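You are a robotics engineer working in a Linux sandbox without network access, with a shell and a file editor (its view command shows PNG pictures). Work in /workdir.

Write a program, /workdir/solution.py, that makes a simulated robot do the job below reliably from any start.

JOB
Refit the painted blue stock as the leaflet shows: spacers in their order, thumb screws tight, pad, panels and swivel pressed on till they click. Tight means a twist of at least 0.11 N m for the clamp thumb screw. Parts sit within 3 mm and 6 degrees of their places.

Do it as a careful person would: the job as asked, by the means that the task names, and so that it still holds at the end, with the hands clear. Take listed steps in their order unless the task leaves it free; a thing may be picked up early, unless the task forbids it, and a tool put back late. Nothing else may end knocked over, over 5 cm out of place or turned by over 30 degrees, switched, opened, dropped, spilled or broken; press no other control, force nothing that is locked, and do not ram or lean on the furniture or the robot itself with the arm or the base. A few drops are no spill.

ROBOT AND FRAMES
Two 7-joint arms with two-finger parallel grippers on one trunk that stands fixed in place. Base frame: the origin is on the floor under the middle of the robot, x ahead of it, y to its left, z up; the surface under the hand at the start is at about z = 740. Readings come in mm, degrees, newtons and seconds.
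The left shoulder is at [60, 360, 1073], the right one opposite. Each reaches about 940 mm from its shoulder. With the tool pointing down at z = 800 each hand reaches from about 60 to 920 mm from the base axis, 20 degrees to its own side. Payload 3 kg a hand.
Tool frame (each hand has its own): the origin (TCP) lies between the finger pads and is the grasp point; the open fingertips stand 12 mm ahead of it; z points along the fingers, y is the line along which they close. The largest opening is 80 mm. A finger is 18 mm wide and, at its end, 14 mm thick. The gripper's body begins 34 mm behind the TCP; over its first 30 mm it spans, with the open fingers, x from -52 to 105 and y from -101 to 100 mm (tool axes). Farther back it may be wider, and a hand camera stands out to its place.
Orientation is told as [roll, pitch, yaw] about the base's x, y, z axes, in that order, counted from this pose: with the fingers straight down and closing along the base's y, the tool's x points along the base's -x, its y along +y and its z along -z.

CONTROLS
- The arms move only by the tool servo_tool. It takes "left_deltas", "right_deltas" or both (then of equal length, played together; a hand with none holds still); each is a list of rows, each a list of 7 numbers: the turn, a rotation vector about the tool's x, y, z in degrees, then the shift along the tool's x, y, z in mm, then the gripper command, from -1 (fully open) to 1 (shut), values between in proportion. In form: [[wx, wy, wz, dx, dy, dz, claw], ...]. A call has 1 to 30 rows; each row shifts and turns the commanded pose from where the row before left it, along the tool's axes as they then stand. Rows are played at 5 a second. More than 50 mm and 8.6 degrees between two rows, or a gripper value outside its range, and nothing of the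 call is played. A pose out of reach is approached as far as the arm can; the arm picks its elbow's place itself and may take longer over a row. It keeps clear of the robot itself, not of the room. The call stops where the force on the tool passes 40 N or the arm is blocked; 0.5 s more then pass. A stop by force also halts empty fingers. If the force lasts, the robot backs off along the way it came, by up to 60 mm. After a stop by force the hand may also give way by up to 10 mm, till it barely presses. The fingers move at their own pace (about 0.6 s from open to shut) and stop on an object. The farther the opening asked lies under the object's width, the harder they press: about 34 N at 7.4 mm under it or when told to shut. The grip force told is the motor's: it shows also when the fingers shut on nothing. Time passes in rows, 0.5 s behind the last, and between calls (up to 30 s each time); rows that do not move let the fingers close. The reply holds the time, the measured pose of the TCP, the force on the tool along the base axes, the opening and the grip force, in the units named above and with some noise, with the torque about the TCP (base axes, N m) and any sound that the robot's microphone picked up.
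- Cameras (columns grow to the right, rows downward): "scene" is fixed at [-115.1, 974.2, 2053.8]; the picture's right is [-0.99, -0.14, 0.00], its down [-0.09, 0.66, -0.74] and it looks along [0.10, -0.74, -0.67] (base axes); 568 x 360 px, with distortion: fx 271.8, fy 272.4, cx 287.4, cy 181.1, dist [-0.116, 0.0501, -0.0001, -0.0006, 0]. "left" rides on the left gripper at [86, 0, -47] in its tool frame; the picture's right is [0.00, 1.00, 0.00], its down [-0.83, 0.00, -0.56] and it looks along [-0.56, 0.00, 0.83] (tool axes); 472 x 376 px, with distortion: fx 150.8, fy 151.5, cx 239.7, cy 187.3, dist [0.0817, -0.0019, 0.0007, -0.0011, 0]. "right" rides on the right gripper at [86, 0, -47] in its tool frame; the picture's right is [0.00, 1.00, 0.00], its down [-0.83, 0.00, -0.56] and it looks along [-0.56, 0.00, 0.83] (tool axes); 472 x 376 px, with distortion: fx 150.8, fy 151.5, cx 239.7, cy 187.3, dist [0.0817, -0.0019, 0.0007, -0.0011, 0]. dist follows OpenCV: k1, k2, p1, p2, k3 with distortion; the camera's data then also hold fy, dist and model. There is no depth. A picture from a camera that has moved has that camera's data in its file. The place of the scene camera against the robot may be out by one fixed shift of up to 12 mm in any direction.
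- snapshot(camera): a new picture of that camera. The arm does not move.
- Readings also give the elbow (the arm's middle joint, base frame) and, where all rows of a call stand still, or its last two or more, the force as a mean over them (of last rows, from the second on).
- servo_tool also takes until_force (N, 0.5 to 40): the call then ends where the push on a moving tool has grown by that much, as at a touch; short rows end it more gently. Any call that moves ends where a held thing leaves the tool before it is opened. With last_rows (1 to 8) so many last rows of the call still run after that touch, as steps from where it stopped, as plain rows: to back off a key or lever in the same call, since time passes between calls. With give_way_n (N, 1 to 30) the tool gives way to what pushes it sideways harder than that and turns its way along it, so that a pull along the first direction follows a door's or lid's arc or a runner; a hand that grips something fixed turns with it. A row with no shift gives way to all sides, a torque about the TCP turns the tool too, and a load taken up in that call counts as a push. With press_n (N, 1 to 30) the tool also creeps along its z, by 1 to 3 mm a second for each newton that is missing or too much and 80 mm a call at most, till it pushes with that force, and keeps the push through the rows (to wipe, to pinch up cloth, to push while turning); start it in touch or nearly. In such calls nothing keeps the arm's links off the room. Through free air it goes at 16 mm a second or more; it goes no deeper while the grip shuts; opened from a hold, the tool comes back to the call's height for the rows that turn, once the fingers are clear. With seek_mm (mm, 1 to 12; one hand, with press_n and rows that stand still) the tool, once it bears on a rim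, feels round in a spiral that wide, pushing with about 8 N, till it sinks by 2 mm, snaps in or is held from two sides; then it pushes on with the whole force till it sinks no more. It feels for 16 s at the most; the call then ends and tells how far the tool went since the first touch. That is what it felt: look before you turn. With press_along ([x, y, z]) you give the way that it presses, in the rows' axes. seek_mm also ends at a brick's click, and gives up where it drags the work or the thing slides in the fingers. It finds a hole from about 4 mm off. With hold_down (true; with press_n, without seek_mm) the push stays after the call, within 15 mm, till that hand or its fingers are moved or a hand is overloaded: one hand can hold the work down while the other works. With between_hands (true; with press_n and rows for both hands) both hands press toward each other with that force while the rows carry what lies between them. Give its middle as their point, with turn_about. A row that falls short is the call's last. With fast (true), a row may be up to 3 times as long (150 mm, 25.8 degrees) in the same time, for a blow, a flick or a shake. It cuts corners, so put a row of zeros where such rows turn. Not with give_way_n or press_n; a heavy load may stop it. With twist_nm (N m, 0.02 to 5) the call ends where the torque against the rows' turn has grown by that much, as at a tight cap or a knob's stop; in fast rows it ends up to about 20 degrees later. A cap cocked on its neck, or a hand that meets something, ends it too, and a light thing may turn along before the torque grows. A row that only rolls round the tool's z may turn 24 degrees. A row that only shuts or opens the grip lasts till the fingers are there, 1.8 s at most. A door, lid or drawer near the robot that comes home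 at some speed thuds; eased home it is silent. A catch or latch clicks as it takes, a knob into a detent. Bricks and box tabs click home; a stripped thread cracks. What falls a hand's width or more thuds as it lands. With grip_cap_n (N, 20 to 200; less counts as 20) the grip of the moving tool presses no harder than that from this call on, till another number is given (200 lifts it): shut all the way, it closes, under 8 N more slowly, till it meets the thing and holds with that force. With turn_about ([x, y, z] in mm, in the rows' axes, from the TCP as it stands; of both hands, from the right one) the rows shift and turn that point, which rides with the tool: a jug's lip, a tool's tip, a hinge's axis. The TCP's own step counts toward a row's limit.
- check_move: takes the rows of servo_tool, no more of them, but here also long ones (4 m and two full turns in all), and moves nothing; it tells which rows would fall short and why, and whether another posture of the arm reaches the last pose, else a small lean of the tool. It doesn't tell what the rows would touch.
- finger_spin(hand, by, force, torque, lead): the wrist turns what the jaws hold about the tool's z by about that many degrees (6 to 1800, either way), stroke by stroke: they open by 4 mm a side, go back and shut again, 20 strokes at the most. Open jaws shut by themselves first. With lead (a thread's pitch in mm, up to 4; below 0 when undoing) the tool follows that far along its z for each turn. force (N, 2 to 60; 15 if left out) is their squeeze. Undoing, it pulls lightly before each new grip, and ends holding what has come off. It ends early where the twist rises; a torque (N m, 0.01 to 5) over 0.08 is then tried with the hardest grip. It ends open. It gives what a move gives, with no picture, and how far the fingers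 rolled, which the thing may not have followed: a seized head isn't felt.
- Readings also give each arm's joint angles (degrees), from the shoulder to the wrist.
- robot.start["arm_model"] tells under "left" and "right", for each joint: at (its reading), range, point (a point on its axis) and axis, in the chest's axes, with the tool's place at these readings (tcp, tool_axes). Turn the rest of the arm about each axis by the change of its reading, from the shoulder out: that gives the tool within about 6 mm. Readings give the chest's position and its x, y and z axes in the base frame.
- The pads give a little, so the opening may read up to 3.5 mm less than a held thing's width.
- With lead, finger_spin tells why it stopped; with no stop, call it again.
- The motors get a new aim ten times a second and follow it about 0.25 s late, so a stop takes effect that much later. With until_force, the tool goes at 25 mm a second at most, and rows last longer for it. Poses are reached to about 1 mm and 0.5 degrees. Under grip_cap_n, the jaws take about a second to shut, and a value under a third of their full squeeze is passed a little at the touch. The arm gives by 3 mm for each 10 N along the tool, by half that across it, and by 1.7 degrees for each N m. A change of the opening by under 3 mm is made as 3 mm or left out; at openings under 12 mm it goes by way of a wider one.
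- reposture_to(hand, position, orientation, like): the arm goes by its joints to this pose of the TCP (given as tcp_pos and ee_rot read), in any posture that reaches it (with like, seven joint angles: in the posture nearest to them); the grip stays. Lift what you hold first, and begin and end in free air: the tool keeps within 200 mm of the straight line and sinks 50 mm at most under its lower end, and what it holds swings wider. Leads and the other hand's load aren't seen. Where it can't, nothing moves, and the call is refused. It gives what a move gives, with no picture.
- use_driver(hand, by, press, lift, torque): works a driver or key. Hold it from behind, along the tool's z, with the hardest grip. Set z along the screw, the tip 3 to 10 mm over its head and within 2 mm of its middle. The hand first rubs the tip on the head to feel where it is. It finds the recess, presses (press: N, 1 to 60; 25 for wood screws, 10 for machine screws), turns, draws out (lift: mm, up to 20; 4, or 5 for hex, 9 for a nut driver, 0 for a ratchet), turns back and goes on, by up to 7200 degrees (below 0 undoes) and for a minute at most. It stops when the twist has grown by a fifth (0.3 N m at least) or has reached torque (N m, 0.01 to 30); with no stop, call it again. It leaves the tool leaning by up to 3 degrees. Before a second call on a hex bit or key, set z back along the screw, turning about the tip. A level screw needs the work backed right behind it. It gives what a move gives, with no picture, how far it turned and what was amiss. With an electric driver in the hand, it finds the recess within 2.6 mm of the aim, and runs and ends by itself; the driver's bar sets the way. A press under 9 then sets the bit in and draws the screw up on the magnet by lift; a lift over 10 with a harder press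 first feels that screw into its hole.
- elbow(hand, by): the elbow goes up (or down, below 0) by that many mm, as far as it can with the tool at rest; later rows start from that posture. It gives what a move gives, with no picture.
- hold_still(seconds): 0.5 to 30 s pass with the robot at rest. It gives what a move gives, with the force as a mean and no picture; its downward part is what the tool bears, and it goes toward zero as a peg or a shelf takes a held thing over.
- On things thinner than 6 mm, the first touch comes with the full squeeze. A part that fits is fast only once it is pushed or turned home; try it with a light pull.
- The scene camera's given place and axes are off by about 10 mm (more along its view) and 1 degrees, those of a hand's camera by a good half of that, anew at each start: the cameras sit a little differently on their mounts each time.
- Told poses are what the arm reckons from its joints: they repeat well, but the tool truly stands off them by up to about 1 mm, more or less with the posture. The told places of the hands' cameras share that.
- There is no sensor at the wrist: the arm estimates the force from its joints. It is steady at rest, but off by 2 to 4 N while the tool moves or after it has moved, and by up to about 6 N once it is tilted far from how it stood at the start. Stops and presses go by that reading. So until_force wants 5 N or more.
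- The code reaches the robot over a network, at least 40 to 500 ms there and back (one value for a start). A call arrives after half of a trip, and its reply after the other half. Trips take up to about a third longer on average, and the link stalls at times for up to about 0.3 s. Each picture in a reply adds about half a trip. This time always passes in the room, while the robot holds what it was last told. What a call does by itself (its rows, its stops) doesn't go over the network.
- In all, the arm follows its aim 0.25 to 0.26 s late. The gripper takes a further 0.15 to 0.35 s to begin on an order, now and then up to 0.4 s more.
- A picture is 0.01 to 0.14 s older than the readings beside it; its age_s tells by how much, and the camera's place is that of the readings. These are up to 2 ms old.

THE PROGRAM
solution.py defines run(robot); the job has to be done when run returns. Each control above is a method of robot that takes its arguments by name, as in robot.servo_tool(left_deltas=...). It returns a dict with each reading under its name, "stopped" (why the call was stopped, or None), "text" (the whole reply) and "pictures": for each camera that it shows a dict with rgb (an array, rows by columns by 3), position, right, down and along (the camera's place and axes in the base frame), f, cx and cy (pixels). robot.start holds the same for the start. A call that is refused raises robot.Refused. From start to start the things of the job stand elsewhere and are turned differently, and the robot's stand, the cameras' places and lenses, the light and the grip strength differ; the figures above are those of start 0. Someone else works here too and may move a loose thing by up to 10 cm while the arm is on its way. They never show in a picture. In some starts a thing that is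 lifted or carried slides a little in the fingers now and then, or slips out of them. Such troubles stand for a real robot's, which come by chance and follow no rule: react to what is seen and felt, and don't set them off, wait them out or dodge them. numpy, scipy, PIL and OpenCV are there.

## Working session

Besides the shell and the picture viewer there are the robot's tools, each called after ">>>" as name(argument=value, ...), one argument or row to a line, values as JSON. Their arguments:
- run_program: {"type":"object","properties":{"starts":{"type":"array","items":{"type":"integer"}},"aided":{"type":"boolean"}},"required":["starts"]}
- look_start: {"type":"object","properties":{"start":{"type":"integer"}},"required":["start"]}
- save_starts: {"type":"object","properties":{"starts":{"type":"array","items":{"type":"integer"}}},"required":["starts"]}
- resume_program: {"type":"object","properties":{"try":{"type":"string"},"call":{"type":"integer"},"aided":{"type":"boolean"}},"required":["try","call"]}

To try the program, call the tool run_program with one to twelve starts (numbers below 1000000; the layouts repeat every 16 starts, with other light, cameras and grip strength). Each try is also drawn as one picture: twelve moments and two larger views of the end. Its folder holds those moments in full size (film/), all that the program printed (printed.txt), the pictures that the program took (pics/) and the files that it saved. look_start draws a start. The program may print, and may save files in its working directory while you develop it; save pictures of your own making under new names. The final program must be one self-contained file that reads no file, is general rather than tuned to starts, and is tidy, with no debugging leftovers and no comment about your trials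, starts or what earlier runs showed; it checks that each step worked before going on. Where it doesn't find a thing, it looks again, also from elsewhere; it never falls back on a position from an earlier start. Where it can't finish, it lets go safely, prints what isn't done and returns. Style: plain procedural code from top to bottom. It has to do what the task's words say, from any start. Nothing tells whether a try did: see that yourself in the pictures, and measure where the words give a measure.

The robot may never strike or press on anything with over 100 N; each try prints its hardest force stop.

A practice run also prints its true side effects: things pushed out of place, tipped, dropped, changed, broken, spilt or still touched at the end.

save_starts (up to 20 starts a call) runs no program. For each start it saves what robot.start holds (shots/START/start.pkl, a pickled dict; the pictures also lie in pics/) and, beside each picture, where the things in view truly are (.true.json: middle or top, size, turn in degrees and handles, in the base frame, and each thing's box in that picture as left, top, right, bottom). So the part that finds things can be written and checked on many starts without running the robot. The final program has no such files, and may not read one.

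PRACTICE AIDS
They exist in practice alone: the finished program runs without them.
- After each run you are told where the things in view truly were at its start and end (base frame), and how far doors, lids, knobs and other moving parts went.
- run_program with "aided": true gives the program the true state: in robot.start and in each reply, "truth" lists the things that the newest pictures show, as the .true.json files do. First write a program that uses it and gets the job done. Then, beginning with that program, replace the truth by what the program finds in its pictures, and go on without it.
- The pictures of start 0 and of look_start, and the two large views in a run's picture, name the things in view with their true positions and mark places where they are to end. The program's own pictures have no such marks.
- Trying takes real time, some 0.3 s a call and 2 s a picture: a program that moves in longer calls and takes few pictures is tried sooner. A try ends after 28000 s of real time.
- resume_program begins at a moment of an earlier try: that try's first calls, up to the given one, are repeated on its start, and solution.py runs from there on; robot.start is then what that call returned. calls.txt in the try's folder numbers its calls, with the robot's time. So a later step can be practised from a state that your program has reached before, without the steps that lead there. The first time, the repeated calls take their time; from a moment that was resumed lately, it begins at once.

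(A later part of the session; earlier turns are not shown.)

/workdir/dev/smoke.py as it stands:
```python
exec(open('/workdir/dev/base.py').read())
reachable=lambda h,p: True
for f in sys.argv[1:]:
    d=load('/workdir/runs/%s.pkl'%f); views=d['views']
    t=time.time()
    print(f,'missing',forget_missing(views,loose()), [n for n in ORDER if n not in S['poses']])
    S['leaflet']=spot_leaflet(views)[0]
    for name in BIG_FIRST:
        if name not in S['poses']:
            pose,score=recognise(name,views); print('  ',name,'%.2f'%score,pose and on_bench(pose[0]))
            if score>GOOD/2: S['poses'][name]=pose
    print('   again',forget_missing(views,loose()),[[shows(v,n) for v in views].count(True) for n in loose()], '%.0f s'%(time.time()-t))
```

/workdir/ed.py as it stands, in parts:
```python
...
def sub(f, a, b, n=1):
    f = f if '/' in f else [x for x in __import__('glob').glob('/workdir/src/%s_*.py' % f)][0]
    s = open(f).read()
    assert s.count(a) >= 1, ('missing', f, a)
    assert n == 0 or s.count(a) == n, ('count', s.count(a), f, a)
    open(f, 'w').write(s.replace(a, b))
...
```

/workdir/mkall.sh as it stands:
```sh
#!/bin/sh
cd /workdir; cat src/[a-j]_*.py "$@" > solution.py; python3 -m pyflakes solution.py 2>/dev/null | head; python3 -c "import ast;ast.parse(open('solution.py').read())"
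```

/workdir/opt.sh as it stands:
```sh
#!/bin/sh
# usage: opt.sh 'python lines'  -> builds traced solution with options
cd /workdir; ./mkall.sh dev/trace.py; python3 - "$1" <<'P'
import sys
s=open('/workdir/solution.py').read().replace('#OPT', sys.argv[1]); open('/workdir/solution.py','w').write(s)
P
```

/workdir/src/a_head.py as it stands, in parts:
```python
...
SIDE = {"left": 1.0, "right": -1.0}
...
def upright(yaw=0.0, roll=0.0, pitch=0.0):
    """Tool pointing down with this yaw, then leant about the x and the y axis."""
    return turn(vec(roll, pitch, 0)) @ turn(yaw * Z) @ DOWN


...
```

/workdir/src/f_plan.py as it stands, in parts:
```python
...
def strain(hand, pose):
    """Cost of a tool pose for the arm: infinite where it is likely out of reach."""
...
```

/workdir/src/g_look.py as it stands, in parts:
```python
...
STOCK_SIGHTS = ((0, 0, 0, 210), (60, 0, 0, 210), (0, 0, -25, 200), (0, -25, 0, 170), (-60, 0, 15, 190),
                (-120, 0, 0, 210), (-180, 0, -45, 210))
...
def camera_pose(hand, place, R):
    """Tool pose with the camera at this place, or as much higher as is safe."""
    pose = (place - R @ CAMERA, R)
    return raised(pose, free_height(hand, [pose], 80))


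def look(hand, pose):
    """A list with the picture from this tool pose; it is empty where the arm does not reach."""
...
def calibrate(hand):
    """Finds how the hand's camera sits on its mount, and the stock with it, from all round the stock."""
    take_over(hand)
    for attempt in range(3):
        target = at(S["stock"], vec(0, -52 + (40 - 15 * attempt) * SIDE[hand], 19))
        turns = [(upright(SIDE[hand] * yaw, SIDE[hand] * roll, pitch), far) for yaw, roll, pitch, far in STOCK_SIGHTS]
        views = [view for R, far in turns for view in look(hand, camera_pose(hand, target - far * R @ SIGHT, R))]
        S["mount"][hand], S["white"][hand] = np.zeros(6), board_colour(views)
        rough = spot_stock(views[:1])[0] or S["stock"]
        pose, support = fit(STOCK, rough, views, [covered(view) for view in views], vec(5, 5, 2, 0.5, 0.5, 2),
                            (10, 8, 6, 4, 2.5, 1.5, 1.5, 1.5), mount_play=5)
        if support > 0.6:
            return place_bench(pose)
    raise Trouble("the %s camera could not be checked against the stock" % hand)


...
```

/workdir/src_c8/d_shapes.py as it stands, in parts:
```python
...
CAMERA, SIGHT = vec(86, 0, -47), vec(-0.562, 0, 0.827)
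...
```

```bash
cd /workdir; cat src/i_seat* src/j_run*; cat dev/trace.py
```

```text
# ---------------------------------------------------------------- seating parts

RISE = 13.6
FINGER_EDGE = vec(-9, 0, 12.5)
SPOTS = box(np.arange(-6, 6.1, 0.25), np.arange(-6, 6.1, 0.25), (0,))[:, :2]
LATTICE = sorted((1.5 * vec(a + b / 2, b * 0.866) for a in range(-2, 3) for b in range(-2, 3)), key=np.linalg.norm)[:13]


def on_the_stock(x, y, z):
    return chain(S["stock"], (vec(x, y, z), np.eye(3)))


def likeliest_spot(tried):
    """Where the holes most likely are, from the offsets and depths tried: on their bevelled rims a part sinks a little."""
    odds = np.exp(-(SPOTS ** 2).sum(1) / 8)
    for a, b, depth in tried:
        apart = np.linalg.norm(SPOTS - (a, b), axis=1)
        sunk = max(0, depth - np.percentile([entry[2] for entry in tried[-10:]], 25))
        on_rim, on_flat = (np.exp(-3 * (sunk - expected) ** 2) for expected in (np.maximum(1.9 - 1.2 * apart, 0), 0))
        odds *= np.clip((apart - 0.3) / 0.7, 0.05, 1) * (on_rim + 0.4 * on_flat + 0.02)
    return SPOTS[odds.argmax()]


def hop(hand, mouth, way, depth, limit):
    """Tries the held part at offsets round the tool pose at its holes' mouths, until it slips in."""
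    first = S["stock"][1] @ (Y if abs(way @ S["stock"][1][:, 0]) > 0.7 else X)
    axes, tried = np.array([first, np.cross(way, first), way]), []
    for _ in range(40):
        start = mouth[0] + vec(*likeliest_spot(tried), -3.5) @ axes
        if settle(hand, start, mouth[1], guard=9, step=5) or np.linalg.norm(tool(hand)[0] - start) > 2.5:
            check_grip(hand)
            break
        feel(hand, (3.5 + depth) * way, limit)
        check_grip(hand)
        tried.append(axes @ (tool(hand)[0] - mouth[0]))
        if tried[-1][2] > 3.2:
            return
        move(hand, start, step=3)
    S["failures"].append(mouth)
    raise Trouble("the %s did not find its holes" % S["held"][hand][0])


def level(hand, pose):
    """Stands the held part on the board under this pose, which sets it level and shows its height in the fingers."""
    stand = pose[0] - RISE * Z, pose[1]
    touch_down(hand, stand)
    press(hand, -Z, 12)
    now = chain(tool(hand), S["held"][hand][1])
    levelled = turn(heading(now[1][:, 0]) * Z)
    p = tool(hand)[0] + levelled @ now[1].T @ (now[0] - tool(hand)[0])
    S["held"][hand][1] = chain(inverse(tool(hand)), (vec(p[0], p[1], stand[0][2]), levelled))
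    S["held"][hand][3] = stand
    move(hand, tool(hand)[0], step=2)


def slide_in(hand, mouth, way, depth, back):
    """Slides the held part level onto its rods or into its holes, as far as the fingers allow, and lets go."""
    level(hand, (mouth[0] - 6 * way, mouth[1]))
    hop(hand, holding_pose(hand, mouth), way, 8, 5.5)
    feel(hand, depth * way, 7, 2.5)
    shift(hand, -back * way)
    let_go(hand, 5.2, min(0, back - 2.7) * way)


def bring_spacer(hand, name):
    fetch(hand, name)
    slide_in(hand, on_the_stock(ROD_MIDDLE, ROD_TIPS - 4, 0), S["stock"][1][:, 1], 22, 0.5)


def bring_cheek_rest(hand, name):
    fetch(hand, name)
    slide_in(hand, on_the_stock(COMB - 63.3, PARTS[name]["seat"][1], 0), S["stock"][1][:, 0], 35, 4.0)


def bring_pad(hand, name):
    """The rods stand out less than a finger is thick, so both hands carry the pad onto them by its ends."""
    for _ in range(5):
        mouth = on_the_stock(ROD_MIDDLE, ROD_TIPS - 13, 0)
        x, y, _ = at(inverse(mouth), S["poses"][name][0])
        if abs(x) < 6 and y > -14 and np.linalg.norm(angle_of(mouth[1].T @ S["poses"][name][1])) < 12:
            pinch_on(name, mouth)
            take_over(hand)
        else:
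            fetch(hand, name)
            level(hand, (mouth[0] - 8 * mouth[1][:, 1], mouth[1]))
            let_go(hand, 8.0)
        locate(hand, name)
        if on_stock(name, S["poses"][name]):
            return
    raise Trouble("the pad did not find the rods")


def pinch(pad):
    """Presses the shut fingers of both hands against the ends of the pad."""
    square = S["stock"][1]
    across = square[:, 0]
    turns = square @ upright(0, 0, -12), square @ turn(25 * X) @ upright(0, 0, 4)
    ends = at(pad, [(-67.5, -2, -0.5), (67.5, -2, 2.5)]) - [turns[0] @ FINGER_EDGE, turns[1] @ vec(9, 0, 7)]
    take_over("right")
    lower("right", ends[1] + 4 * across, turns[1], 0)
    lower("left", ends[0] - 4 * across, turns[0], 0)
    for _ in range(5):
        misses = ends - both_places()
        shift_both(*(np.outer((2.9, -2.9), across) + 1.2 * (misses - np.outer(misses @ across, across))), 1.0)


def creep_both(way, limit, count, together):
    """Steps on with both hands until they feel a touch: either of them, or each for itself."""
    resting = both_forces() @ way
    for _ in range(count):
        free = both_forces() @ way > resting - limit
        if not (free.all() if together else free.any()):
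            break
        shift_both(*np.outer(free, 1.5 * way), 1.0)


def pinch_on(name, mouth):
    across, way, _ = mouth[1].T
    stand = mouth[0] - 8 * way - RISE * Z
    pinch(S["poses"][name])
    ends = at(S["poses"][name], [-67.5 * X, 67.5 * X])
    settle_both(both_places() + np.outer((stand - ends) @ way, way), across)
    creep_both(-Z, 2.5, 14, False)
    grips = both_places() - stand
    grips -= across * ((grips @ across).mean() + 0.4)
    for a, b in LATTICE:
        settle_both(grips + mouth[0] - 3 * way + a * across + b * Z, across)
        creep_both(way, 4.0, 10, True)
        depths = (both_places() - grips - mouth[0]) @ way
        if depths.min() > 6:
            break
        grips += way * np.clip(depths.min() - 1, 0, 1.5)
        shift_both(-6 * way, -6 * way)
    else:
        settle_both(grips + stand + RISE * Z, across)
        settle_both(grips + stand, across)
    S["poses"][name] = (both_places() - grips).mean(0), mouth[1]
    shift_both(-16 * across - 2 * way, 16 * across - 2 * way, 2.0)
    for hand in HANDS:
        take_pose_as_aim(hand)
        shift(hand, 70 * Z - 10 * SIDE[hand] * across, step=15)


def drop_in(hand, name):
    """Puts a screw, a panel or the swivel into its holes in the top of the stock."""
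    fetch(hand, name)
    maps, depth = margin_maps(name), 14.0 if PARTS[name]["kind"] == "screw" else 8.0
    for _ in range(2):
        grip_pose, points = inverse(S["held"][hand][1]), hand_points(opening(hand), opening(hand) + 12)
        ways = [pose for _, pose in deliveries(maps, hand, name, grip_pose, points) if reachable(hand, [pose])][:1]
        if not ways:
            raise Trouble("the %s sits too askew in the fingers" % name)
        goal = chain(ways[0], S["held"][hand][1])
        travel(hand, *ways[0])
        shift(hand, 0.0, rest=1)
        look_in_hand(hand)
        if np.linalg.norm(angle_of(holding_pose(hand, goal)[1] @ ways[0][1].T)) < 4:
            break
    p, R = holding_pose(hand, goal)
    hop(hand, (p + depth * Z, R), -Z, 10, 7.0)
    if name == "swivel":
        click_home(hand, name, -Z, (12, 18, 24, 30))
        move(hand, tool(hand)[0], step=2)
    let_go(hand)


def click_home(hand, name, way, forces):
    """Presses ever harder until the part clicks; the last push goes on to where the arm stops by itself."""
    for newtons in forces:
        if not S["clicks"]:
            press(hand, way, newtons)
    if not S["clicks"]:
        move(hand, S["command"][hand][0] + 4 * way, step=0.5, rest=3)
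    if S["clicks"]:
        S["fast"].add(name)


def easy_turn(hand, p):
    """An upright tool rotation at this place that leaves the wrist in the middle of its range."""
    return upright(heading(from_shoulder(hand, (p, DOWN))) + SIDE[hand] * np.mean(WRIST_RANGE))


def reach_behind(hand, point, way):
    """Sets the edge of the fingers a little behind a point that is to be pushed along way."""
    R = turn(10 * np.cross(way, Z)) @ upright(heading(way))
    lower(hand, point - 8 * way - R @ FINGER_EDGE, R, 0)


def back_out(hand, way):
    move(hand, tool(hand)[0] - 10 * way, step=4)
    shift(hand, 50 * Z, step=15)


def push_plate(hand, name):
    way = S["stock"][1][:, 1]
    gap = (seat(name)[0] - S["poses"][name][0]) @ way
    reach_behind(hand, seat(name)[0] - (gap + PARTS[name]["thickness"] / 2 + 3) * way, way)
    feel(hand, (gap + 20) * way, 8, 2.5)
    if name in SPACERS:
        return back_out(hand, way)
    lower("left", at(S["stock"], vec(-6, 17.5, 38.5)), upright(), 0)
    feel("left", -12 * Z)
    press("left", -Z, 25, hold_down=True)
    click_home(hand, name, way, (16, 24, 30))
    back_out(hand, way)
    take_pose_as_aim("left")
    shift("left", 50 * Z, step=15)
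    park("left")


def push_cheek_rest(hand, name):
    """Pushes with sloping fingers under its back, which lift it over the stock's supports, and notes where it ends."""
    way, heel = S["stock"][1][:, 0], at(seat(name), vec(-12.3, 0, -11.5))
    short = (seat(name)[0] - S["poses"][name][0]) @ way
    R = turn(30 * np.cross(way, Z)) @ upright(heading(-way))
    lower(hand, heel - (short + 12) * way - R @ vec(9, 0, 3), R, 60)
    for rise in (0, 3, -3, 4):
        shift(hand, rise * Z + min(rise, 0) * way, step=1.0)
        feel(hand, (short + 20) * way, 7, 2.5)
        short = ((heel - tool(hand)[0]) @ R[:, 0] - 9) / (way @ R[:, 0])
        if short < 3:
            break
    S["poses"][name] = seat(name)[0] - short * way, S["stock"][1]
    move(hand, tool(hand)[0] - 6 * way, step=3)
    back_out(hand, way)


def press_on_top(hand, name):
    top = at(seat(name), vec(0, 0, PARTS[name]["points"][:, 2].max() + 12.5))
    lower(hand, top + 11 * Z, easy_turn(hand, top), 0)
    feel(hand, -16 * Z, 6)
    click_home(hand, name, -Z, (14, 22, 26, 30))
    move(hand, top + 20 * Z, step=5)


def tighten(hand, name):
    p = seat(name)[0] + 8.5 * Z
    R = easy_turn(hand, p)
    lower(hand, p, R, 42)
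    for _ in range(7):
        stopped = call("finger_spin", hand=hand, by=720, lead=1.0, force=15, torque=0.2)["stopped"]
        take_pose_as_aim(hand)
        if stopped:
            break
        settle(hand, p, R)
    if stopped and "torque" in stopped:
        S["fast"].add(name)
    shift(hand, 30 * Z, step=10)


# ---------------------------------------------------------------- the job

ORDER = (*SPACERS, "recoil pad", "cheek rest", *SCREWS, "rubber panel", "carbon panel", "swivel")


def bring(hand, name):
    kind = PARTS[name]["kind"]
    if name == "recoil pad":
        bring_pad(hand, name)
    else:
        {"plate": bring_spacer, "cheek": bring_cheek_rest}.get(kind, drop_in)(hand, name)


def drive_home(hand, name):
    kind = PARTS[name]["kind"]
    if name not in S["fast"]:
        {"plate": push_plate, "cheek": push_cheek_rest, "screw": tighten}.get(kind, press_on_top)(hand, name)


def is_home(hand, name):
    """Looks whether a part sits in its seat; those that click or tighten must have done so.

    The blue cheek rest does not stand out against the blue stock, so it counts where it was felt.
    """
    felt = S["poses"][name]
    views = look_at_seat(hand, name)
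    S["poses"][name] = felt if name == "cheek rest" else seat(name)
    if name != "cheek rest" and not measure(name, views):
        raise Trouble("the %s is not in its seat" % name)
    miss = np.abs(at(inverse(seat(name)), S["poses"][name][0])).max()
    return miss < 2.5 if name in (*SPACERS, "cheek rest") else miss < 4 and name in S["fast"]


def refit(name):
    """Tries to bring one part home. Returns whether it is."""
    S["clicks"] = 0
    surveyed = S["stale"] or name not in S["poses"]
    if surveyed:
        survey()
    if name not in S["poses"]:
        raise Trouble("the %s is nowhere to be seen" % name)
    begun = on_stock(name, S["poses"][name])
    if not begun and PARTS[name]["kind"] in ("plate", "cheek"):
        clear_zones(name)
    hand = hand_for(name)
    take_over(hand)
    views = look_at_seat(hand, name)
    if not surveyed and forget_missing(views, loose()):
        raise Trouble("a part has been moved")
    if not begun:
        bring(hand, name)
    drive_home(hand, name)
    return is_home(hand, name)


def prepare():
    find_stock()
    for hand in HANDS[::-1]:
        calibrate(hand)
    for name, shape in PARTS.items():
        if "home" in shape:
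            S["poses"][name] = bench(vec(*shape["home"]), turn(90 * Z * (name == "swivel")))
    return True


def secure_screws():
    """Takes thumb screws off the very edge of the board, from which the least jolt would roll them."""
    if S["stale"]:
        survey()
    for name in sorted((name for name in SCREWS if name in S["poses"]), key=lambda name: S["poses"][name][0][0]):
        if S["poses"][name][0][2] > BOARD + 7 and from_the_edge(S["poses"][name][0]) < 12:
            hand = hand_for(name)
            take_over(hand)
            locate(hand, name)
            plan = relocation(hand, name, 0.0)
            if plan:
                carry(hand, name, *plan)
    return True


def stand_clear():
    park("right")
    travel("left", bench(vec(10, -30, 1000))[0], upright(), 80)
    return True


def persist(job, *arguments, tries=6):
    """Runs a step until it reports success, clearing up after each mishap. Returns whether it did."""
    for _ in range(tries):
        try:
            if job(*arguments):
                return True
        except Exception as trouble:
            print("trying again:", trouble)
            withdraw()
            S["stale"] = "slipped" not in str(trouble)
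    return False


def run(robot):
    S.update(robot=robot, reply=robot.start, clicks=0, command={}, aim={}, jaws={}, held={}, poses={}, done=set(), fast=set(),
             surveys=0, failures=[], stale=True, mount={hand: np.zeros(6) for hand in HANDS}, white={hand: vec(136, 125, 110) for hand in HANDS})
    for hand in HANDS:
        S["jaws"][hand] = 80
        take_pose_as_aim(hand)
    if persist(prepare, tries=3):
        persist(secure_screws, tries=3)
        for name in ORDER:
            if not persist(refit, name):
                break
            S["done"].add(name)
        persist(stand_clear, tries=2)
    left = [name for name in ORDER if name not in S["done"]]
    print("not done: " + ", ".join(left) if left else "done")


import pickle, time, traceback
np.set_printoptions(suppress=True, precision=1, linewidth=220)
DBG = dict(n=0, truth=[], t0=time.time(), calls=0)
LOG = open('log.txt', 'a')
def log(*a):
    print('%4d %5.0f' % (DBG['calls'], S['reply']['time_s']), *a, file=LOG); LOG.flush()
KEY = {'white spacer': 'white butt', 'grey spacer': 'grey butt', 'orange spacer': 'orange butt', 'recoil pad': 'recoil', 'cheek rest': 'cheek', SCREWS[0]: 'screw', SCREWS[1]: 'screw', 'carbon panel': 'carbon', 'rubber panel': 'rubber', 'swivel': 'swivel'}
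def true_of(key, near):
    T = [t for t in DBG['truth'] if key in t['name']]
    return min(T, key=lambda t: np.linalg.norm(t['centre'] - near)) if T else None
def versus(name, pose):
    P = PARTS[name]['points']; c = at(pose, (P.min(0) + P.max(0)) / 2); t = true_of(KEY[name], c)
    s = 'at %s yaw %.1f tilt %.1f' % (on_bench(pose[0]), heading(pose[1][:, 0]), np.degrees(np.arccos(np.clip(pose[1][2, 2], -1, 1))))
    return s + (' | err %s true yaw %s tilt %s' % (c - t['centre'], t['yaw'], t['tilt']) if t else '')
class Counting:
    def __init__(s, r): s.r = r; s.start = r.start; s.Refused = r.Refused
    def __getattr__(s, n):
        def f(**k):
            DBG['calls'] += 1; r = getattr(s.r, n)(**k)
            if r.get('truth') is not None and n == 'snapshot':
                t = r['truth']; DBG['truth'] = t['things'] if isinstance(t, dict) else t
            if SPY and n == 'servo_tool' and SPY[0] <= DBG['calls'] <= SPY[1]:
                q = s.r.snapshot(camera=SPY[2]); t = q['truth']; t = t['things'] if isinstance(t, dict) else t
                log('        spy', on_bench(r[SPY[2] + '_tcp_pos']), r[SPY[2] + '_ee_rot'], r[SPY[2] + '_grip_width'], r[SPY[2] + '_ft_force'], [(x['name'][:6], on_bench(x['centre']), x['yaw'], x['tilt']) for x in t if any(k in x['name'] for k in SPY[3:])])
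            if SPY and DBG['calls'] > SPY[1]: raise SystemExit
            if n not in ('snapshot', 'check_move'):
                for l in r['text'].split('\n'):
                    if l.startswith(('heard', 'fingers rolled')): log('     ', l)
                if r['stopped'] and 'changed by' not in r['stopped']: log('      STOP', r['stopped'][:150])
            elif n == 'check_move' and not r['text'].startswith('every'): log('      unreachable', r['text'][r['text'].find('fall short') + 10:][:110].replace('\n', ' '))
            return r
        return f
def wrapf(fn, after=None, before=None):
    orig = globals()[fn]
    def f(*a, **k):
        if before: before(*a, **k)
        r = orig(*a, **k)
        if after: after(r, *a, **k)
        return r
    globals()[fn] = f
def state(): return {k: v for k, v in S.items() if k != 'robot'}
def snap_after(v, hand):
    DBG['n'] += 1; v['id'] = DBG['n']
def bf(r, name, guesses, views):
    near = np.linalg.norm(eye(views[0])[0] - r[0][0]) < 200 and len(views) <= 3
    if near or r[1] > 0.1: log('   fit' if near else '   far', name, 'score %.2f' % r[1], versus(name, r[0]), 'pics', [v.get('id') for v in views][:1])
    if near: pickle.dump(dict(name=name, guesses=guesses, views=[slim(v) for v in views], S=state(), result=r, truth=DBG['truth']), open('fit%03d.pkl' % views[0]['id'], 'wb'))
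def slim(v): return dict(v, maps={}, rgb=np.round(v['rgb']).astype(np.uint8))
def stock_after(r, *a):
    t = true_of('butt stock', S['stock'][0])
    log('   stock', on_bench(S['stock'][0]), 'yaw %.1f' % heading(S['stock'][1][:, 0]), ('err %s yaw %s' % (S['stock'][0] - t['centre'], t['yaw'] + 90)) if t else '')
def inhand_before(hand): DBG['h0'] = S['held'][hand][1]
def inhand_after(r, hand):
    name, held = S['held'][hand][:2]
    if PARTS[name]['kind'] == 'plate': return
    log('   inhand', name, 'shift', held[0] - DBG['h0'][0], 'turn', angle_of(held[1] @ DBG['h0'][1].T), 'w', opening(hand), versus(name, chain(tool(hand), held)), 'pic', DBG['n'])
    pickle.dump(dict(name=name, views=[slim(DBG['view'])], before=DBG['h0'], S=state(), result=held, truth=DBG['truth']), open('hand%03d.pkl' % DBG['n'], 'wb'))
def gdesc(g, pose): 
    R = chain(pose, g['pose'])[1]
    return 'cost %.1f lean %s yaw %.0f at %s cant %s' % (g['cost'], lean_and_yaw(R)[0][:2], lean_and_yaw(R)[1], g['pose'][0], g['cant'])
wrapf('snap', lambda v, h: (snap_after(v, h), DBG.update(view=v)))
wrapf('best_fit', bf)
wrapf('refit_stock', stock_after)
wrapf('calibrate', lambda r, h: (log('calibrated', h, S['mount'][h], S['white'][h]), stock_after(r)))
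wrapf('look_in_hand', inhand_after, inhand_before)
wrapf('spot_leaflet', lambda r, v: (log('   leaflet', on_bench(r[0][0]), '%.1f score %.2f' % (heading(r[0][1][:, 0]), r[1])), pickle.dump(dict(views=[slim(x) for x in v], S=state()), open('survey%03d.pkl' % DBG['n'], 'wb'))))
wrapf('pick', lambda r, h, n, g: log('   picked w', opening(h)), lambda h, n, g: log('  pick', h, n, gdesc(g, S['poses'][n])))
wrapf('carry', None, lambda h, n, g, p: log('  carry', n, 'to', on_bench(p[0]), 'yaw %.0f' % heading(p[1][:, 1])))
wrapf('nudge', None, lambda h, n, s, by, a: log('  nudge', n, 'from', on_bench(s[0]), lean_and_yaw(s[1]), 'by', by))
wrapf('feel', lambda r, h, by, *a, **k: log('     feel', h, by, 'went %.1f' % r, 'at', on_bench(tool(h)[0]), 'F', force(h), 'stop' if S['reply']['stopped'] else ''))
wrapf('press', lambda r, h, w, n, **k: log('     press', h, n, 'at', on_bench(tool(h)[0]), 'F', force(h)))
wrapf('creep_both', lambda r, l, rr, *a: log('     creep', l, 'L', on_bench(tool('left')[0]), force('left'), 'R', on_bench(tool('right')[0]), force('right')))
wrapf('pinch', lambda r, p: log('     pinched L', on_bench(tool('left')[0]), force('left'), 'R', on_bench(tool('right')[0]), force('right')))
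wrapf('forget_missing', lambda r, v, n: r and log('   MISSING', [x for x in n if x not in S['poses']]))
def checkpoint(name):
    DBG['tries'] = DBG.get('tries', []) + [name]
    if DBG['tries'].count(name) > MAXTRY: raise SystemExit
    log('PART', name, 'real %.0f' % (time.time() - DBG['t0']))
    pickle.dump(state(), open('state%04d.pkl' % DBG['calls'], 'wb'))
wrapf('refit', lambda r, n: log('  home' if r else '  NOT HOME', n), checkpoint)
wrapf('withdraw', None, lambda: log('TROUBLE', traceback.format_exc().strip().split('\n')[-1], [f.name for f in traceback.extract_tb(__import__('sys').exc_info()[2])][1:]))
def move_after(r, hand, p, *a, **k):
    miss = tool(hand)[0] - np.asarray(p, float)
    if not r and np.linalg.norm(miss) > 2.5 and k.get('step', 45) != 0.5: log('      SHORT', hand, miss, 'at', tool(hand)[0], S['reply'][hand + '_ee_rot'], 'J', S['reply'][hand + '_joint angles'], 'F', force(hand))
wrapf('move', move_after)
wrapf('grip', lambda r, h, j: j == 0 and log('    shut on', r, 'miss', tool(h)[0] - S['aim'][h][0], 'F', force(h), 'J', S['reply'][h + '_joint angles']))
wrapf('survey', None, lambda: log('  survey'))
_run = run
RESUME = None
SPY = EXP = None
MAXTRY = 4
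def spy(hand, *keys):
    q = S['robot'].snapshot(camera=hand); r = S['reply']
    log('        spy', [(x['name'][:6], on_bench(x['centre']).tolist().__repr__() and np.round(on_bench(x['centre']), 1).tolist(), x['yaw'], x['tilt']) for x in DBG['truth'] if any(k in x['name'] for k in keys)])
#OPT
def run(robot):
    global prepare, ORDER, RESUME
    if isinstance(RESUME, list):
        RESUME = ['/workdir/runs/%s.pkl' % r for r in RESUME]
        RESUME = min(RESUME, key=lambda f: abs((lambda d: d.get('S', d))(pickle.load(open(f, 'rb')))['reply']['time_s'] - robot.start['time_s']))
    if RESUME:
        st = pickle.load(open(RESUME, 'rb')); DBG['calls'] = int(RESUME[-8:-4]) if 'state' in RESUME else 0
        if 'S' in st:
            st['S']['poses'][st['name']] = st['result'][0]; st = st['S']
        if EXP:
            S.update(st, robot=Counting(robot)); return EXP()
        def prepare():
            S.update(st); S.setdefault('failures', []); S.setdefault('stale', False); return True
        ORDER = [n for n in ORDER if n not in st['done']]
        if 'left_tcp_pos' not in robot.start: robot.start.update(st['reply'])
    _run(Counting(robot))
    log('END real %.0f' % (time.time() - DBG['t0']))
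    S['robot'].snapshot(camera='left'); st = true_of('butt stock', S['stock'][0])
    if st:
        for n in ORDER:
            P = PARTS[n]['points']; R = turn((st['yaw'] + 90) * Z); want = np.array(st['centre']) + R @ (vec(*PARTS[n]['seat']) + (P.min(0) + P.max(0)) / 2)
            t = true_of(KEY[n], want)
            if t: log('FINAL', n, t['centre'] - want, 'yaw', t['yaw'] - st['yaw'], 'tilt', t['tilt'])
```

```bash
cd /workdir; cat ed.py; cat lg.sh; cat dg.py | head -40; cp -r src src_c9
```

```text
import sys
def sub(f, a, b, n=1):
    f = f if '/' in f else [x for x in __import__('glob').glob('/workdir/src/%s_*.py' % f)][0]
    s = open(f).read()
    assert s.count(a) >= 1, ('missing', f, a)
    assert n == 0 or s.count(a) == n, ('count', s.count(a), f, a)
    open(f, 'w').write(s.replace(a, b))
def fn(f, name, text):
    import re
    f = [x for x in __import__('glob').glob('/workdir/src/%s_*.py' % f)][0]
    s = open(f).read()
    m = re.search(r'^def %s\(.*?(?=^\S|\Z)' % name, s, re.S | re.M)
    m2 = re.search(r'^def %s\(.*?\n(?=\n\n\S|\Z)' % name, s, re.S | re.M)
    assert m2, name
    end = m2.end()
    if not text: end = min(len(s), end + 2)
    open(f, 'w').write(s[:m2.start()] + (text.strip('\n') + '\n' if text else '') + s[end:])
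#!/bin/sh
d=$(ls -d /workdir/runs/*start$1/ | tail -1); cut -c1-${2:-200} ${d}log.txt
import sys, glob, re
run = sys.argv[1]
for d in sorted(glob.glob('/workdir/runs/%s_start*' % run), key=lambda d: int(d.split('start')[-1])):
    L = open(d + '/log.txt').read().split('\n'); out = []; part = None; feels = 0; fin = []
    for l in L:
        b = l[11:]
        if b.startswith('PART') or b.startswith('END'):
            if part: out.append('%s[%s]' % (part, info))
            part = b.split()[1][:4] + '@' + l.split()[0]; info = ''
        elif part is None: continue
        elif 'feel' in b and ('13.5' in b[:40] or '11.5' in b[:40]) or 'creep [ 0.  1' in b or re.search(r'creep \[ ?-?0\. +1\.', b): info += 'h'
        elif b.strip().startswith('carry'): info += 'C'
        elif 'MISSING' in b: info += 'M'
        elif 'thud' in b: info += 'T'
        elif 'crack' in b: info += 'CRACK'
        elif 'STOP' in b and 'twist' not in b: info += 'S'
        elif 'NOT HOME' in b: info += ' NOTHOME'
        elif 'TROUBLE' in b: info += ' !' + b.split(': ', 1)[-1][:110].replace("'f', ", '').replace("'", '')
        if b.startswith('FINAL'):
            m = re.match(r'FINAL (.*?) \[(.*?)\] yaw (\S+) tilt (\S+)', b); e = [float(x) for x in m.group(2).split()]
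            fin.append('%s %.1f/%d' % (m.group(1)[:3], max(map(abs, e)), (float(m.group(3)) + 45) % 90 - 45 if 'screw' not in b else 0))
    print(d.split('/')[-1], [l for l in L if 'END' in l][:1], ' '.join(out)); print('     ', ', '.join(fin))
```

```bash
cd /workdir; python3 - <<'E'
from ed import *
sub('g','''        turns = [(upright(SIDE[hand] * yaw, SIDE[hand] * roll, pitch), far) for yaw, roll, pitch, far in STOCK_SIGHTS]
        views = [view for R, far in turns for view in look(hand, camera_pose(hand, target - far * R @ SIGHT, R))]
''','''        views = []
        for yaw, roll, pitch, far in STOCK_SIGHTS:
            turns = [upright(SIDE[hand] * yaw, SIDE[hand] * roll, share * pitch) for share in (1, 0.7)]
            poses = [camera_pose(hand, target - far * R @ SIGHT, R) for R in turns]
            views += look(hand, poses[strain(hand, poses[0]) == math.inf])
''')
E
for s in 35 22 24 21 23; do d=$(ls -d runs/057_start$s); echo == $s; grep -E "pinched|creep|PART (recoil|cheek)" $d/log.txt | cut -c1-170 | head -24; done
```

```text
== 35
 327   392 PART recoil pad real 267
 398   477      pinched L [ -77.2 -226.3  782.3] [-18.7   2.3  -0.3] R [  73.6 -228.5  780.3] [18.4  1.  -1.3]
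 409   493      creep [-0. -0. -1.] L [ -78.7 -226.9  770. ] [-20.7   5.7   2.5] R [  74.4 -228.3  777.5] [17.3  1.1  5.8]
 415   503      creep [-0.  1. -0.] L [ -76.8 -217.   782.6] [-20.2   0.4  -1.1] R [  76.5 -219.9  791.2] [18.3 -5.  -1. ]
 421   511      creep [-0.  1. -0.] L [ -78.1 -217.   784.7] [-22.9   2.3  -1.7] R [  75.2 -220.2  792.7] [19.3 -3.3 -2.1]
 427   520      creep [-0.  1. -0.] L [ -77.6 -217.2  782.7] [-22.5   1.1   0. ] R [  75.8 -219.9  789.8] [20.9 -3.6 -3.3]
 437   534      creep [-0.  1. -0.] L [ -76.6 -217.   785.4] [-19.4   1.9  -1.2] R [  76.9 -219.8  792.6] [19.3 -5.  -1.9]
 445   546      creep [-0.  1. -0.] L [ -76.3 -216.3  782.4] [-20.8  -0.6  -0.5] R [  77.  -219.4  789.1] [19.1 -5.3 -2. ]
 453   558      creep [-0.  1. -0.] L [ -78.9 -216.   784.3] [-19.4  -1.9  -1.6] R [  74.4 -217.6  790.6] [18.9 -2.1 -2.6]
 461   569      creep [-0.  1. -0.] L [ -75.5 -214.9  783.8] [-20.5  -4.   -4.4] R [  77.9 -217.1  791.8] [18.1 -5.5  0. ]
 467   578      creep [-0.  1. -0.] L [ -76.9 -216.2  786.4] [-21.   -2.3  -3. ] R [  76.4 -218.5  794.1] [19.3 -4.5 -1.2]
 474   589      creep [-0.  1. -0.] L [ -76.9 -215.7  781.3] [-22.7  -1.9  -2.8] R [  76.3 -218.1  788.6] [19.4 -4.6 -2.1]
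 481   599      creep [-0.  1. -0.] L [ -79.7 -215.9  785. ] [-22.1  -3.8  -1.5] R [  73.6 -218.6  792. ] [18.5 -4.3 -2.2]
 488   609      creep [-0.  1. -0.] L [ -79.1 -215.6  783.3] [-19.   -1.5  -2.5] R [  74.1 -218.1  789.8] [17.9 -6.5 -0.3]
 494   618      creep [-0.  1. -0.] L [ -75.2 -215.5  784.6] [-21.6  -1.3  -4.8] R [  78.4 -216.6  792.4] [19.5 -2.  -1.3]
 503   631      creep [-0.  1. -0.] L [ -75.  -215.6  781.8] [-22.3   0.8  -2.8] R [  78.5 -217.8  789.7] [19.3 -3.  -0.6]
 539   686      pinched L [ -77.9 -223.7  781.3] [-17.7   2.1  -1.5] R [  72.7 -224.2  781.4] [17.8  0.1 -0.6]
 551   703      creep [-0. -0. -1.] L [ -78.9 -227.2  771.7] [-21.1   0.8  -0.3] R [  74.1 -229.3  777.8] [17.8 -0.4  4.2]
 558   714      creep [-0.  1. -0.] L [ -77.2 -220.1  784.8] [-20.   -1.   -0.6] R [  75.8 -223.   791.3] [19.5 -4.1 -2.8]
 567   726      creep [-0.  1. -0.] L [ -78.2 -219.8  787. ] [-21.4  -1.2  -1.7] R [  75.1 -223.   792.4] [17.6 -4.5 -2.9]
 572   734      creep [-0.  1. -0.] L [ -78.2 -220.   784.3] [-20.8  -0.7  -1.5] R [  75.2 -222.8  790.3] [18.4 -5.1 -2. ]
 579   744      creep [-0.  1. -0.] L [ -76.7 -220.2  787.1] [-21.7  -2.   -2.2] R [  76.6 -222.3  792.7] [20.8 -3.  -0.8]
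 586   754      creep [-0.  1. -0.] L [ -76.5 -218.7  784. ] [-19.7  -1.9   0. ] R [  76.9 -222.1  790.9] [18.7 -3.2  0.1]
 592   762      creep [-0.  1. -0.] L [ -78.9 -219.7  785.8] [-21.1  -1.5  -0.2] R [  74.4 -223.   791.8] [19.6 -5.  -1.5]
== 22
 318   350 PART recoil pad real 219
 387   427      pinched L [ -78.9 -226.2  781.1] [-16.4   1.4   2.1] R [  72.  -228.7  779.6] [19.2  1.2 -1.6]
 395   437      creep [-0. -0. -1.] L [ -80.3 -227.1  777.4] [-19.7   1.    1.5] R [  73.1 -229.7  776.5] [21.4 -0.2  2.8]
 402   448      creep [-0.  1.  0.] L [ -77.8 -218.   791. ] [-19.8  -4.8  -0.8] R [  75.7 -220.6  790.3] [21.9 -2.8 -2.1]
 408   456      creep [-0.  1.  0.] L [ -78.1 -217.8  792.3] [-18.3  -1.7  -0.7] R [  75.4 -221.2  791.1] [21.5 -3.9 -4. ]
 414   465      creep [-0.  1.  0.] L [ -77.8 -217.7  790.2] [-19.   -2.4   0.9] R [  75.5 -220.8  788.9] [24.  -3.2 -1.2]
 421   474      creep [-0.  1.  0.] L [ -76.3 -218.6  792.7] [-21.7  -0.5   0.2] R [  77.1 -221.5  791.5] [21.8 -6.2 -1.8]
 429   485      creep [-0.  1.  0.] L [ -77.  -218.3  789.7] [-18.9  -7.2  -1.6] R [  76.4 -218.9  789.1] [20.4 -2.3 -1.2]
 435   494      creep [-0.  1.  0.] L [ -78.5 -218.   791. ] [-20.9  -1.8  -0.2] R [  74.8 -221.7  790.1] [20.9 -6.2 -2. ]
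 442   503      creep [-0.  1.  0.] L [ -76.  -217.8  791.2] [-23.   -3.5   2.2] R [  77.4 -220.1  790.2] [22.5 -3.3 -2.7]
 450   514      creep [-0.  1.  0.] L [ -77.5 -217.3  793.9] [-24.7  -1.5   1. ] R [  76.1 -221.6  792.7] [23.3 -5.7  0.7]
 459   526      creep [-0.  1.  0.] L [ -77.5 -217.8  788.6] [-22.8  -2.6   0. ] R [  76.1 -221.7  787.2] [23.5 -2.8 -2.8]
 465   534      creep [-0.  1.  0.] L [ -79.7 -217.9  792. ] [-23.1  -1.9  -1.3] R [  73.7 -221.6  791.4] [23.6 -6.7 -1.9]
 474   547      creep [-0.  1.  0.] L [ -80.  -217.9  789.7] [-23.1  -0.8  -1.4] R [  73.5 -221.6  789.5] [22.6 -6.4 -1. ]
 480   555      creep [-0.  1.  0.] L [ -75.5 -217.9  792.4] [-23.9  -1.8  -1.4] R [  77.7 -220.8  790.9] [25.  -4.5 -5.7]
 489   567      creep [-0.  1.  0.] L [ -75.8 -218.4  790.4] [-24.5  -4.4   0.1] R [  77.9 -218.8  789.8] [23.9 -0.7 -2.7]
 524   619      pinched L [ -78.3 -226.9  780.7] [-19.4   0.9   0.8] R [  72.2 -226.8  780. ] [20.3  2.7 -0.8]
 534   632      creep [-0. -0. -1.] L [ -79.9 -228.7  771.7] [-21.8   0.9   2.7] R [  73.5 -230.5  777.7] [19.7  0.8  4.2]
 549   654      creep [-0.  1.  0.] L [ -77.5 -209.9  784.4] [-20.1   0.3  -0.5] R [  76.3 -212.1  792. ] [22.  -3.  -0.4]
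 598   713 PART cheek rest real 468
== 24
 361   465 PART recoil pad real 312
 434   551      pinched L [ -77.5 -227.6  781.1] [-18.7   0.    3.1] R [  73.2 -230.5  781.1] [20.2  0.7  0.2]
 448   571      creep [-0. -0. -1.] L [ -79.1 -227.1  770. ] [-19.5   0.1   7.5] R [  73.7 -229.6  777.1] [21.4 -0.9  6.9]
 456   584      creep [ 0.  1. -0.] L [ -77.9 -217.2  783. ] [-18.9  -2.4   0.7] R [  75.  -221.2  790.1] [19.8 -4.1  0.4]
 464   596      creep [ 0.  1. -0.] L [ -78.3 -217.4  784.5] [-20.1  -3.3   2.4] R [  74.5 -221.1  791.9] [21.1 -6.6  0.1]
 472   607      creep [ 0.  1. -0.] L [ -78.5 -216.9  782.8] [-18.   -3.7   1.2] R [  74.7 -220.2  788.9] [21.3 -6.1 -1. ]
 481   620      creep [ 0.  1. -0.] L [ -76.8 -217.2  785.2] [-20.5  -8.5   1. ] R [  76.2 -218.7  790.9] [21.7 -5.7 -3.4]
 493   638      creep [ 0.  1. -0.] L [ -76.7 -207.7  782.7] [-21.3  -2.2   4.7] R [  76.2 -208.8  790.3] [22.  -2.4  1.4]
 536   695 PART cheek rest real 479
== 21
 361   459 PART recoil pad real 317
 426   540      pinched L [ -73.7 -225.6  781.2] [-19.   -2.3  -0.4] R [  77.8 -225.2  780.6] [19.2  0.4 -0.6]
 432   549      creep [-0. -0. -1.] L [ -75.7 -226.3  773.9] [-24.   -2.8   2.2] R [  79.1 -227.9  777.5] [21.5 -0.8  5.5]
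 444   567      creep [-0.  1.  0.] L [ -75.  -207.5  787.1] [-23.   -2.7  -0.8] R [  79.6 -210.6  791.4] [24.5 -6.6 -0.9]
 490   630 PART cheek rest real 427
== 23
 386   467 PART recoil pad real 302
 423   503 PART recoil pad real 318
 437   515 PART recoil pad real 323
 535   628      pinched L [ -78.4 -228.1  780. ] [-21.1   2.7   2. ] R [  72.6 -230.2  780. ] [18.3 -0.5  0.8]
 545   643      creep [-0. -0. -1.] L [ -79.8 -228.4  769.8] [-22.5   1.8   7.2] R [  73.8 -230.2  778. ] [19.4 -1.2  5.8]
 557   662      creep [0. 1. 0.] L [ -78.1 -209.4  783.7] [-22.2  -0.4  -1.2] R [  75.4 -210.4  792.4] [21.1 -0.6 -1. ]
 602   720 PART cheek rest real 457
```

```bash
cd /workdir; awk '/PART recoil/,/PART cheek/' runs/057_start35/log.txt | cut -c1-190 | grep -v "creep \[-0.  1"; awk '/PART recoil/,/PART cheek/' runs/057_start35/log.txt | grep "creep" | tail -22 | cut -c1-150
```

```text
 327   392 PART recoil pad real 267
 339   402    stock [ -1.8   2.1 785. ] yaw 0.0 err [-1.4 -0.4  0. ] yaw 0.0
 351   414    fit recoil pad score 0.63 at [   7.5 -459.5  771.8] yaw -0.0 tilt 0.2 | err [-1.1 -0.   0.8] true yaw 0.0 tilt 90 pics [60]
 352   414   pick right recoil pad cost 7.0 lean [0.  0.2] yaw -0 at [ 0.  0. 20.] cant 0
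 361   425    picked w 24.5
 369   438      feel right [ -0.  -0. -21.] went 14.0 at [   0.3 -223.9  792.5] F [ 0.6  0.1 -0.7] stop
 370   439      press right 12 at [   0.2 -223.9  792.2] F [-7.7 -3.  12.7]
 386   453    fit recoil pad score 0.40 at [   0.4 -223.6  772.1] yaw 0.1 tilt 0.2 | err [-1.2 -0.1  1.1] true yaw 0.0 tilt 90 pics [64]
 398   477      pinched L [ -77.2 -226.3  782.3] [-18.7   2.3  -0.3] R [  73.6 -228.5  780.3] [18.4  1.  -1.3]
 409   493      creep [-0. -0. -1.] L [ -78.7 -226.9  770. ] [-20.7   5.7   2.5] R [  74.4 -228.3  777.5] [17.3  1.1  5.8]
 526   660    fit recoil pad score 0.38 at [  -0.5 -220.3  771.7] yaw 0.6 tilt 0.2 | err [-1.1  0.1  0.7] true yaw 1.0 tilt 90 pics [67]
 539   686      pinched L [ -77.9 -223.7  781.3] [-17.7   2.1  -1.5] R [  72.7 -224.2  781.4] [17.8  0.1 -0.6]
 551   703      creep [-0. -0. -1.] L [ -78.9 -227.2  771.7] [-21.1   0.8  -0.3] R [  74.1 -229.3  777.8] [17.8 -0.4  4.2]
 661   859    fit recoil pad score 0.40 at [  -0.9 -219.6  771.6] yaw 0.2 tilt 0.2 | err [-1.5  0.8  0.6] true yaw 0.0 tilt 90 pics [70]
 673   882      pinched L [ -78.4 -223.2  780.9] [-20.1   2.5   0.6] R [  72.1 -224.6  779.6] [17.7  1.8 -2.2]
 683   897      creep [-0. -0. -1.] L [ -80.1 -227.9  772.2] [-25.5   2.6   2.7] R [  73.5 -229.1  777.6] [19.6  2.   3.9]
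 737   971    fit recoil pad score 0.63 at [   0.2 -203.   785. ] yaw 0.3 tilt 0.1 | err [-1.4  0.4  0. ] true yaw 0.0 tilt 90 pics [73]
 741   980      feel right [-0.  20.7 -0. ] went 10.2 at [   0.4 -227.6  795.2] F [-0.6 -0.7 -0.8] stop
 748   991      feel left [ -0.  -0. -12.] went 7.5 at [ -7.6  19.4 816.1] F [1.  1.9 1.1] stop
 749   993      press left 25 at [ -7.6  19.4 816. ] F [-8.4  7.4 25.4]
 750   994      press right 16 at [   0.7 -227.1  795.2] F [ -1.3 -17.4  -0.9]
 751   994       heard: snap
 751   995      press right 24 at [   1.  -226.   795.2] F [ -1.3 -22.   -1.3]
 767  1016    stock [ -1.7   2.9 785.1] yaw 0.0 err [-1.3  0.3  0.1] yaw 0.0
 767  1016    fit recoil pad score 0.78 at [   0.3 -201.8  786.2] yaw 0.0 tilt 0.1 | err [-1.3  0.7  1.2] true yaw 0.0 tilt 90 pics [76]
 767  1016   home recoil pad
 767  1016 PART cheek rest real 703
 494   618      creep [-0.  1. -0.] L [ -75.2 -215.5  784.6] [-21.6  -1.3  -4.8] R [  78.4 -216.6  792.4] [19.5 -2.  -1.3]
 503   631      creep [-0.  1. -0.] L [ -75.  -215.6  781.8] [-22.3   0.8  -2.8] R [  78.5 -217.8  789.7] [19.3 -3.  -0.6]
 551   703      creep [-0. -0. -1.] L [ -78.9 -227.2  771.7] [-21.1   0.8  -0.3] R [  74.1 -229.3  777.8] [17.8 -0.4  4.2]
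 558   714      creep [-0.  1. -0.] L [ -77.2 -220.1  784.8] [-20.   -1.   -0.6] R [  75.8 -223.   791.3] [19.5 -4.1 -2.8]
 567   726      creep [-0.  1. -0.] L [ -78.2 -219.8  787. ] [-21.4  -1.2  -1.7] R [  75.1 -223.   792.4] [17.6 -4.5 -2.9]
 572   734      creep [-0.  1. -0.] L [ -78.2 -220.   784.3] [-20.8  -0.7  -1.5] R [  75.2 -222.8  790.3] [18.4 -5.1 -2. ]
 579   744      creep [-0.  1. -0.] L [ -76.7 -220.2  787.1] [-21.7  -2.   -2.2] R [  76.6 -222.3  792.7] [20.8 -3.  -0.8]
 586   754      creep [-0.  1. -0.] L [ -76.5 -218.7  784. ] [-19.7  -1.9   0. ] R [  76.9 -222.1  790.9] [18.7 -3.2  0.1]
 592   762      creep [-0.  1. -0.] L [ -78.9 -219.7  785.8] [-21.1  -1.5  -0.2] R [  74.4 -223.   791.8] [19.6 -5.  -1.5]
 598   771      creep [-0.  1. -0.] L [ -75.6 -219.2  784.9] [-21.3  -0.3  -3.5] R [  77.7 -221.4  791.4] [19.2 -3.5  0.2]
 605   781      creep [-0.  1. -0.] L [ -77.2 -219.8  787.2] [-22.3  -0.3  -1.1] R [  76.1 -223.   793.9] [19.5 -4.3 -1.9]
 614   794      creep [-0.  1. -0.] L [ -76.9 -219.7  782.1] [-20.3  -2.   -0.7] R [  76.1 -223.   788.8] [19.  -4.4 -1.8]
 620   803      creep [-0.  1. -0.] L [ -79.4 -219.7  787.6] [-23.4   1.   -2.6] R [  73.8 -223.   792.5] [19.6 -4.8 -1.4]
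 625   810      creep [-0.  1. -0.] L [ -79.6 -219.7  784.2] [-22.5  -1.4  -3.2] R [  73.5 -223.3  790.1] [19.7 -5.  -0.9]
 631   819      creep [-0.  1. -0.] L [ -75.1 -220.2  786.8] [-21.1  -2.9  -1.4] R [  77.9 -221.2  792.6] [19.8 -0.2 -1.7]
 636   826      creep [-0.  1. -0.] L [ -74.8 -218.8  783.4] [-22.8   0.7  -0.5] R [  78.5 -223.3  790.1] [19.9 -6.6 -1.3]
 683   897      creep [-0. -0. -1.] L [ -80.1 -227.9  772.2] [-25.5   2.6   2.7] R [  73.5 -229.1  777.6] [19.6  2.   3.9]
 689   906      creep [-0.  1. -0.] L [ -77.5 -220.8  786.1] [-21.   -2.1   0. ] R [  76.1 -224.1  790.8] [18.  -5.2 -1.9]
 697   917      creep [-0.  1. -0.] L [ -78.6 -220.7  786.9] [-22.9  -0.2  -1.4] R [  75.2 -224.1  793. ] [18.8 -4.1 -1.3]
 702   924      creep [-0.  1. -0.] L [ -78.5 -220.8  784.8] [-22.8  -0.5  -1. ] R [  75.4 -224.1  789.9] [18.9 -3.5 -2.2]
 708   933      creep [-0.  1. -0.] L [ -76.4 -220.3  786.7] [-20.6   0.5  -0.8] R [  77.3 -223.3  792.4] [21.3 -3.7 -3.6]
 721   952      creep [-0.  1. -0.] L [ -76.1 -209.5  785. ] [-23.1   0.1   0.9] R [  77.5 -211.7  790.8] [20.8 -4.6  0.4]
```

```bash
cd /workdir; ./opt.sh "MAXTRY=6"; ls runs/057_start35/ | grep -E "survey|fit" | head -4; timeout 500 python3 dev/smoke.py runs/057_start35/survey021 2>&1 | tail -15
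```

```text
fit022.pkl
fit030.pkl
fit034.pkl
fit040.pkl
Traceback (most recent call last):
  File "/workdir/dev/smoke.py", line 4, in <module>
    d=load('/workdir/runs/%s.pkl'%f); views=d['views']
  File "<string>", line 66, in load
FileNotFoundError: [Errno 2] No such file or directory: '/workdir/runs/runs/057_start35/survey021.pkl'
```

```bash
cd /workdir; ls runs/057_start35/ | grep -E "survey"; f=$(ls runs/057_start35/ | grep survey | head -1); timeout 500 python3 dev/smoke.py 057_start35/${f%.pkl} 2>&1 | tail -15; ./opt.sh "MAXTRY=6"
```

```text
survey021.pkl
survey114.pkl
057_start35/survey021 missing False ['cheek rest', 'first thumb screw', 'second thumb screw', 'rubber panel', 'carbon panel']
   cheek rest 0.75 [-175.03 -423.06  770.06]
   carbon panel 0.37 [127.11  57.46 747.62]
   rubber panel 0.68 [-63.48 324.26 760.63]
   first thumb screw 0.52 [-161.87   11.23  766.73]
   second thumb screw 0.33 [128.41 142.93 754.01]
   again False [1, 1, 1, 0, 1, 2, 1, 2, 2, 2] 10 s
```

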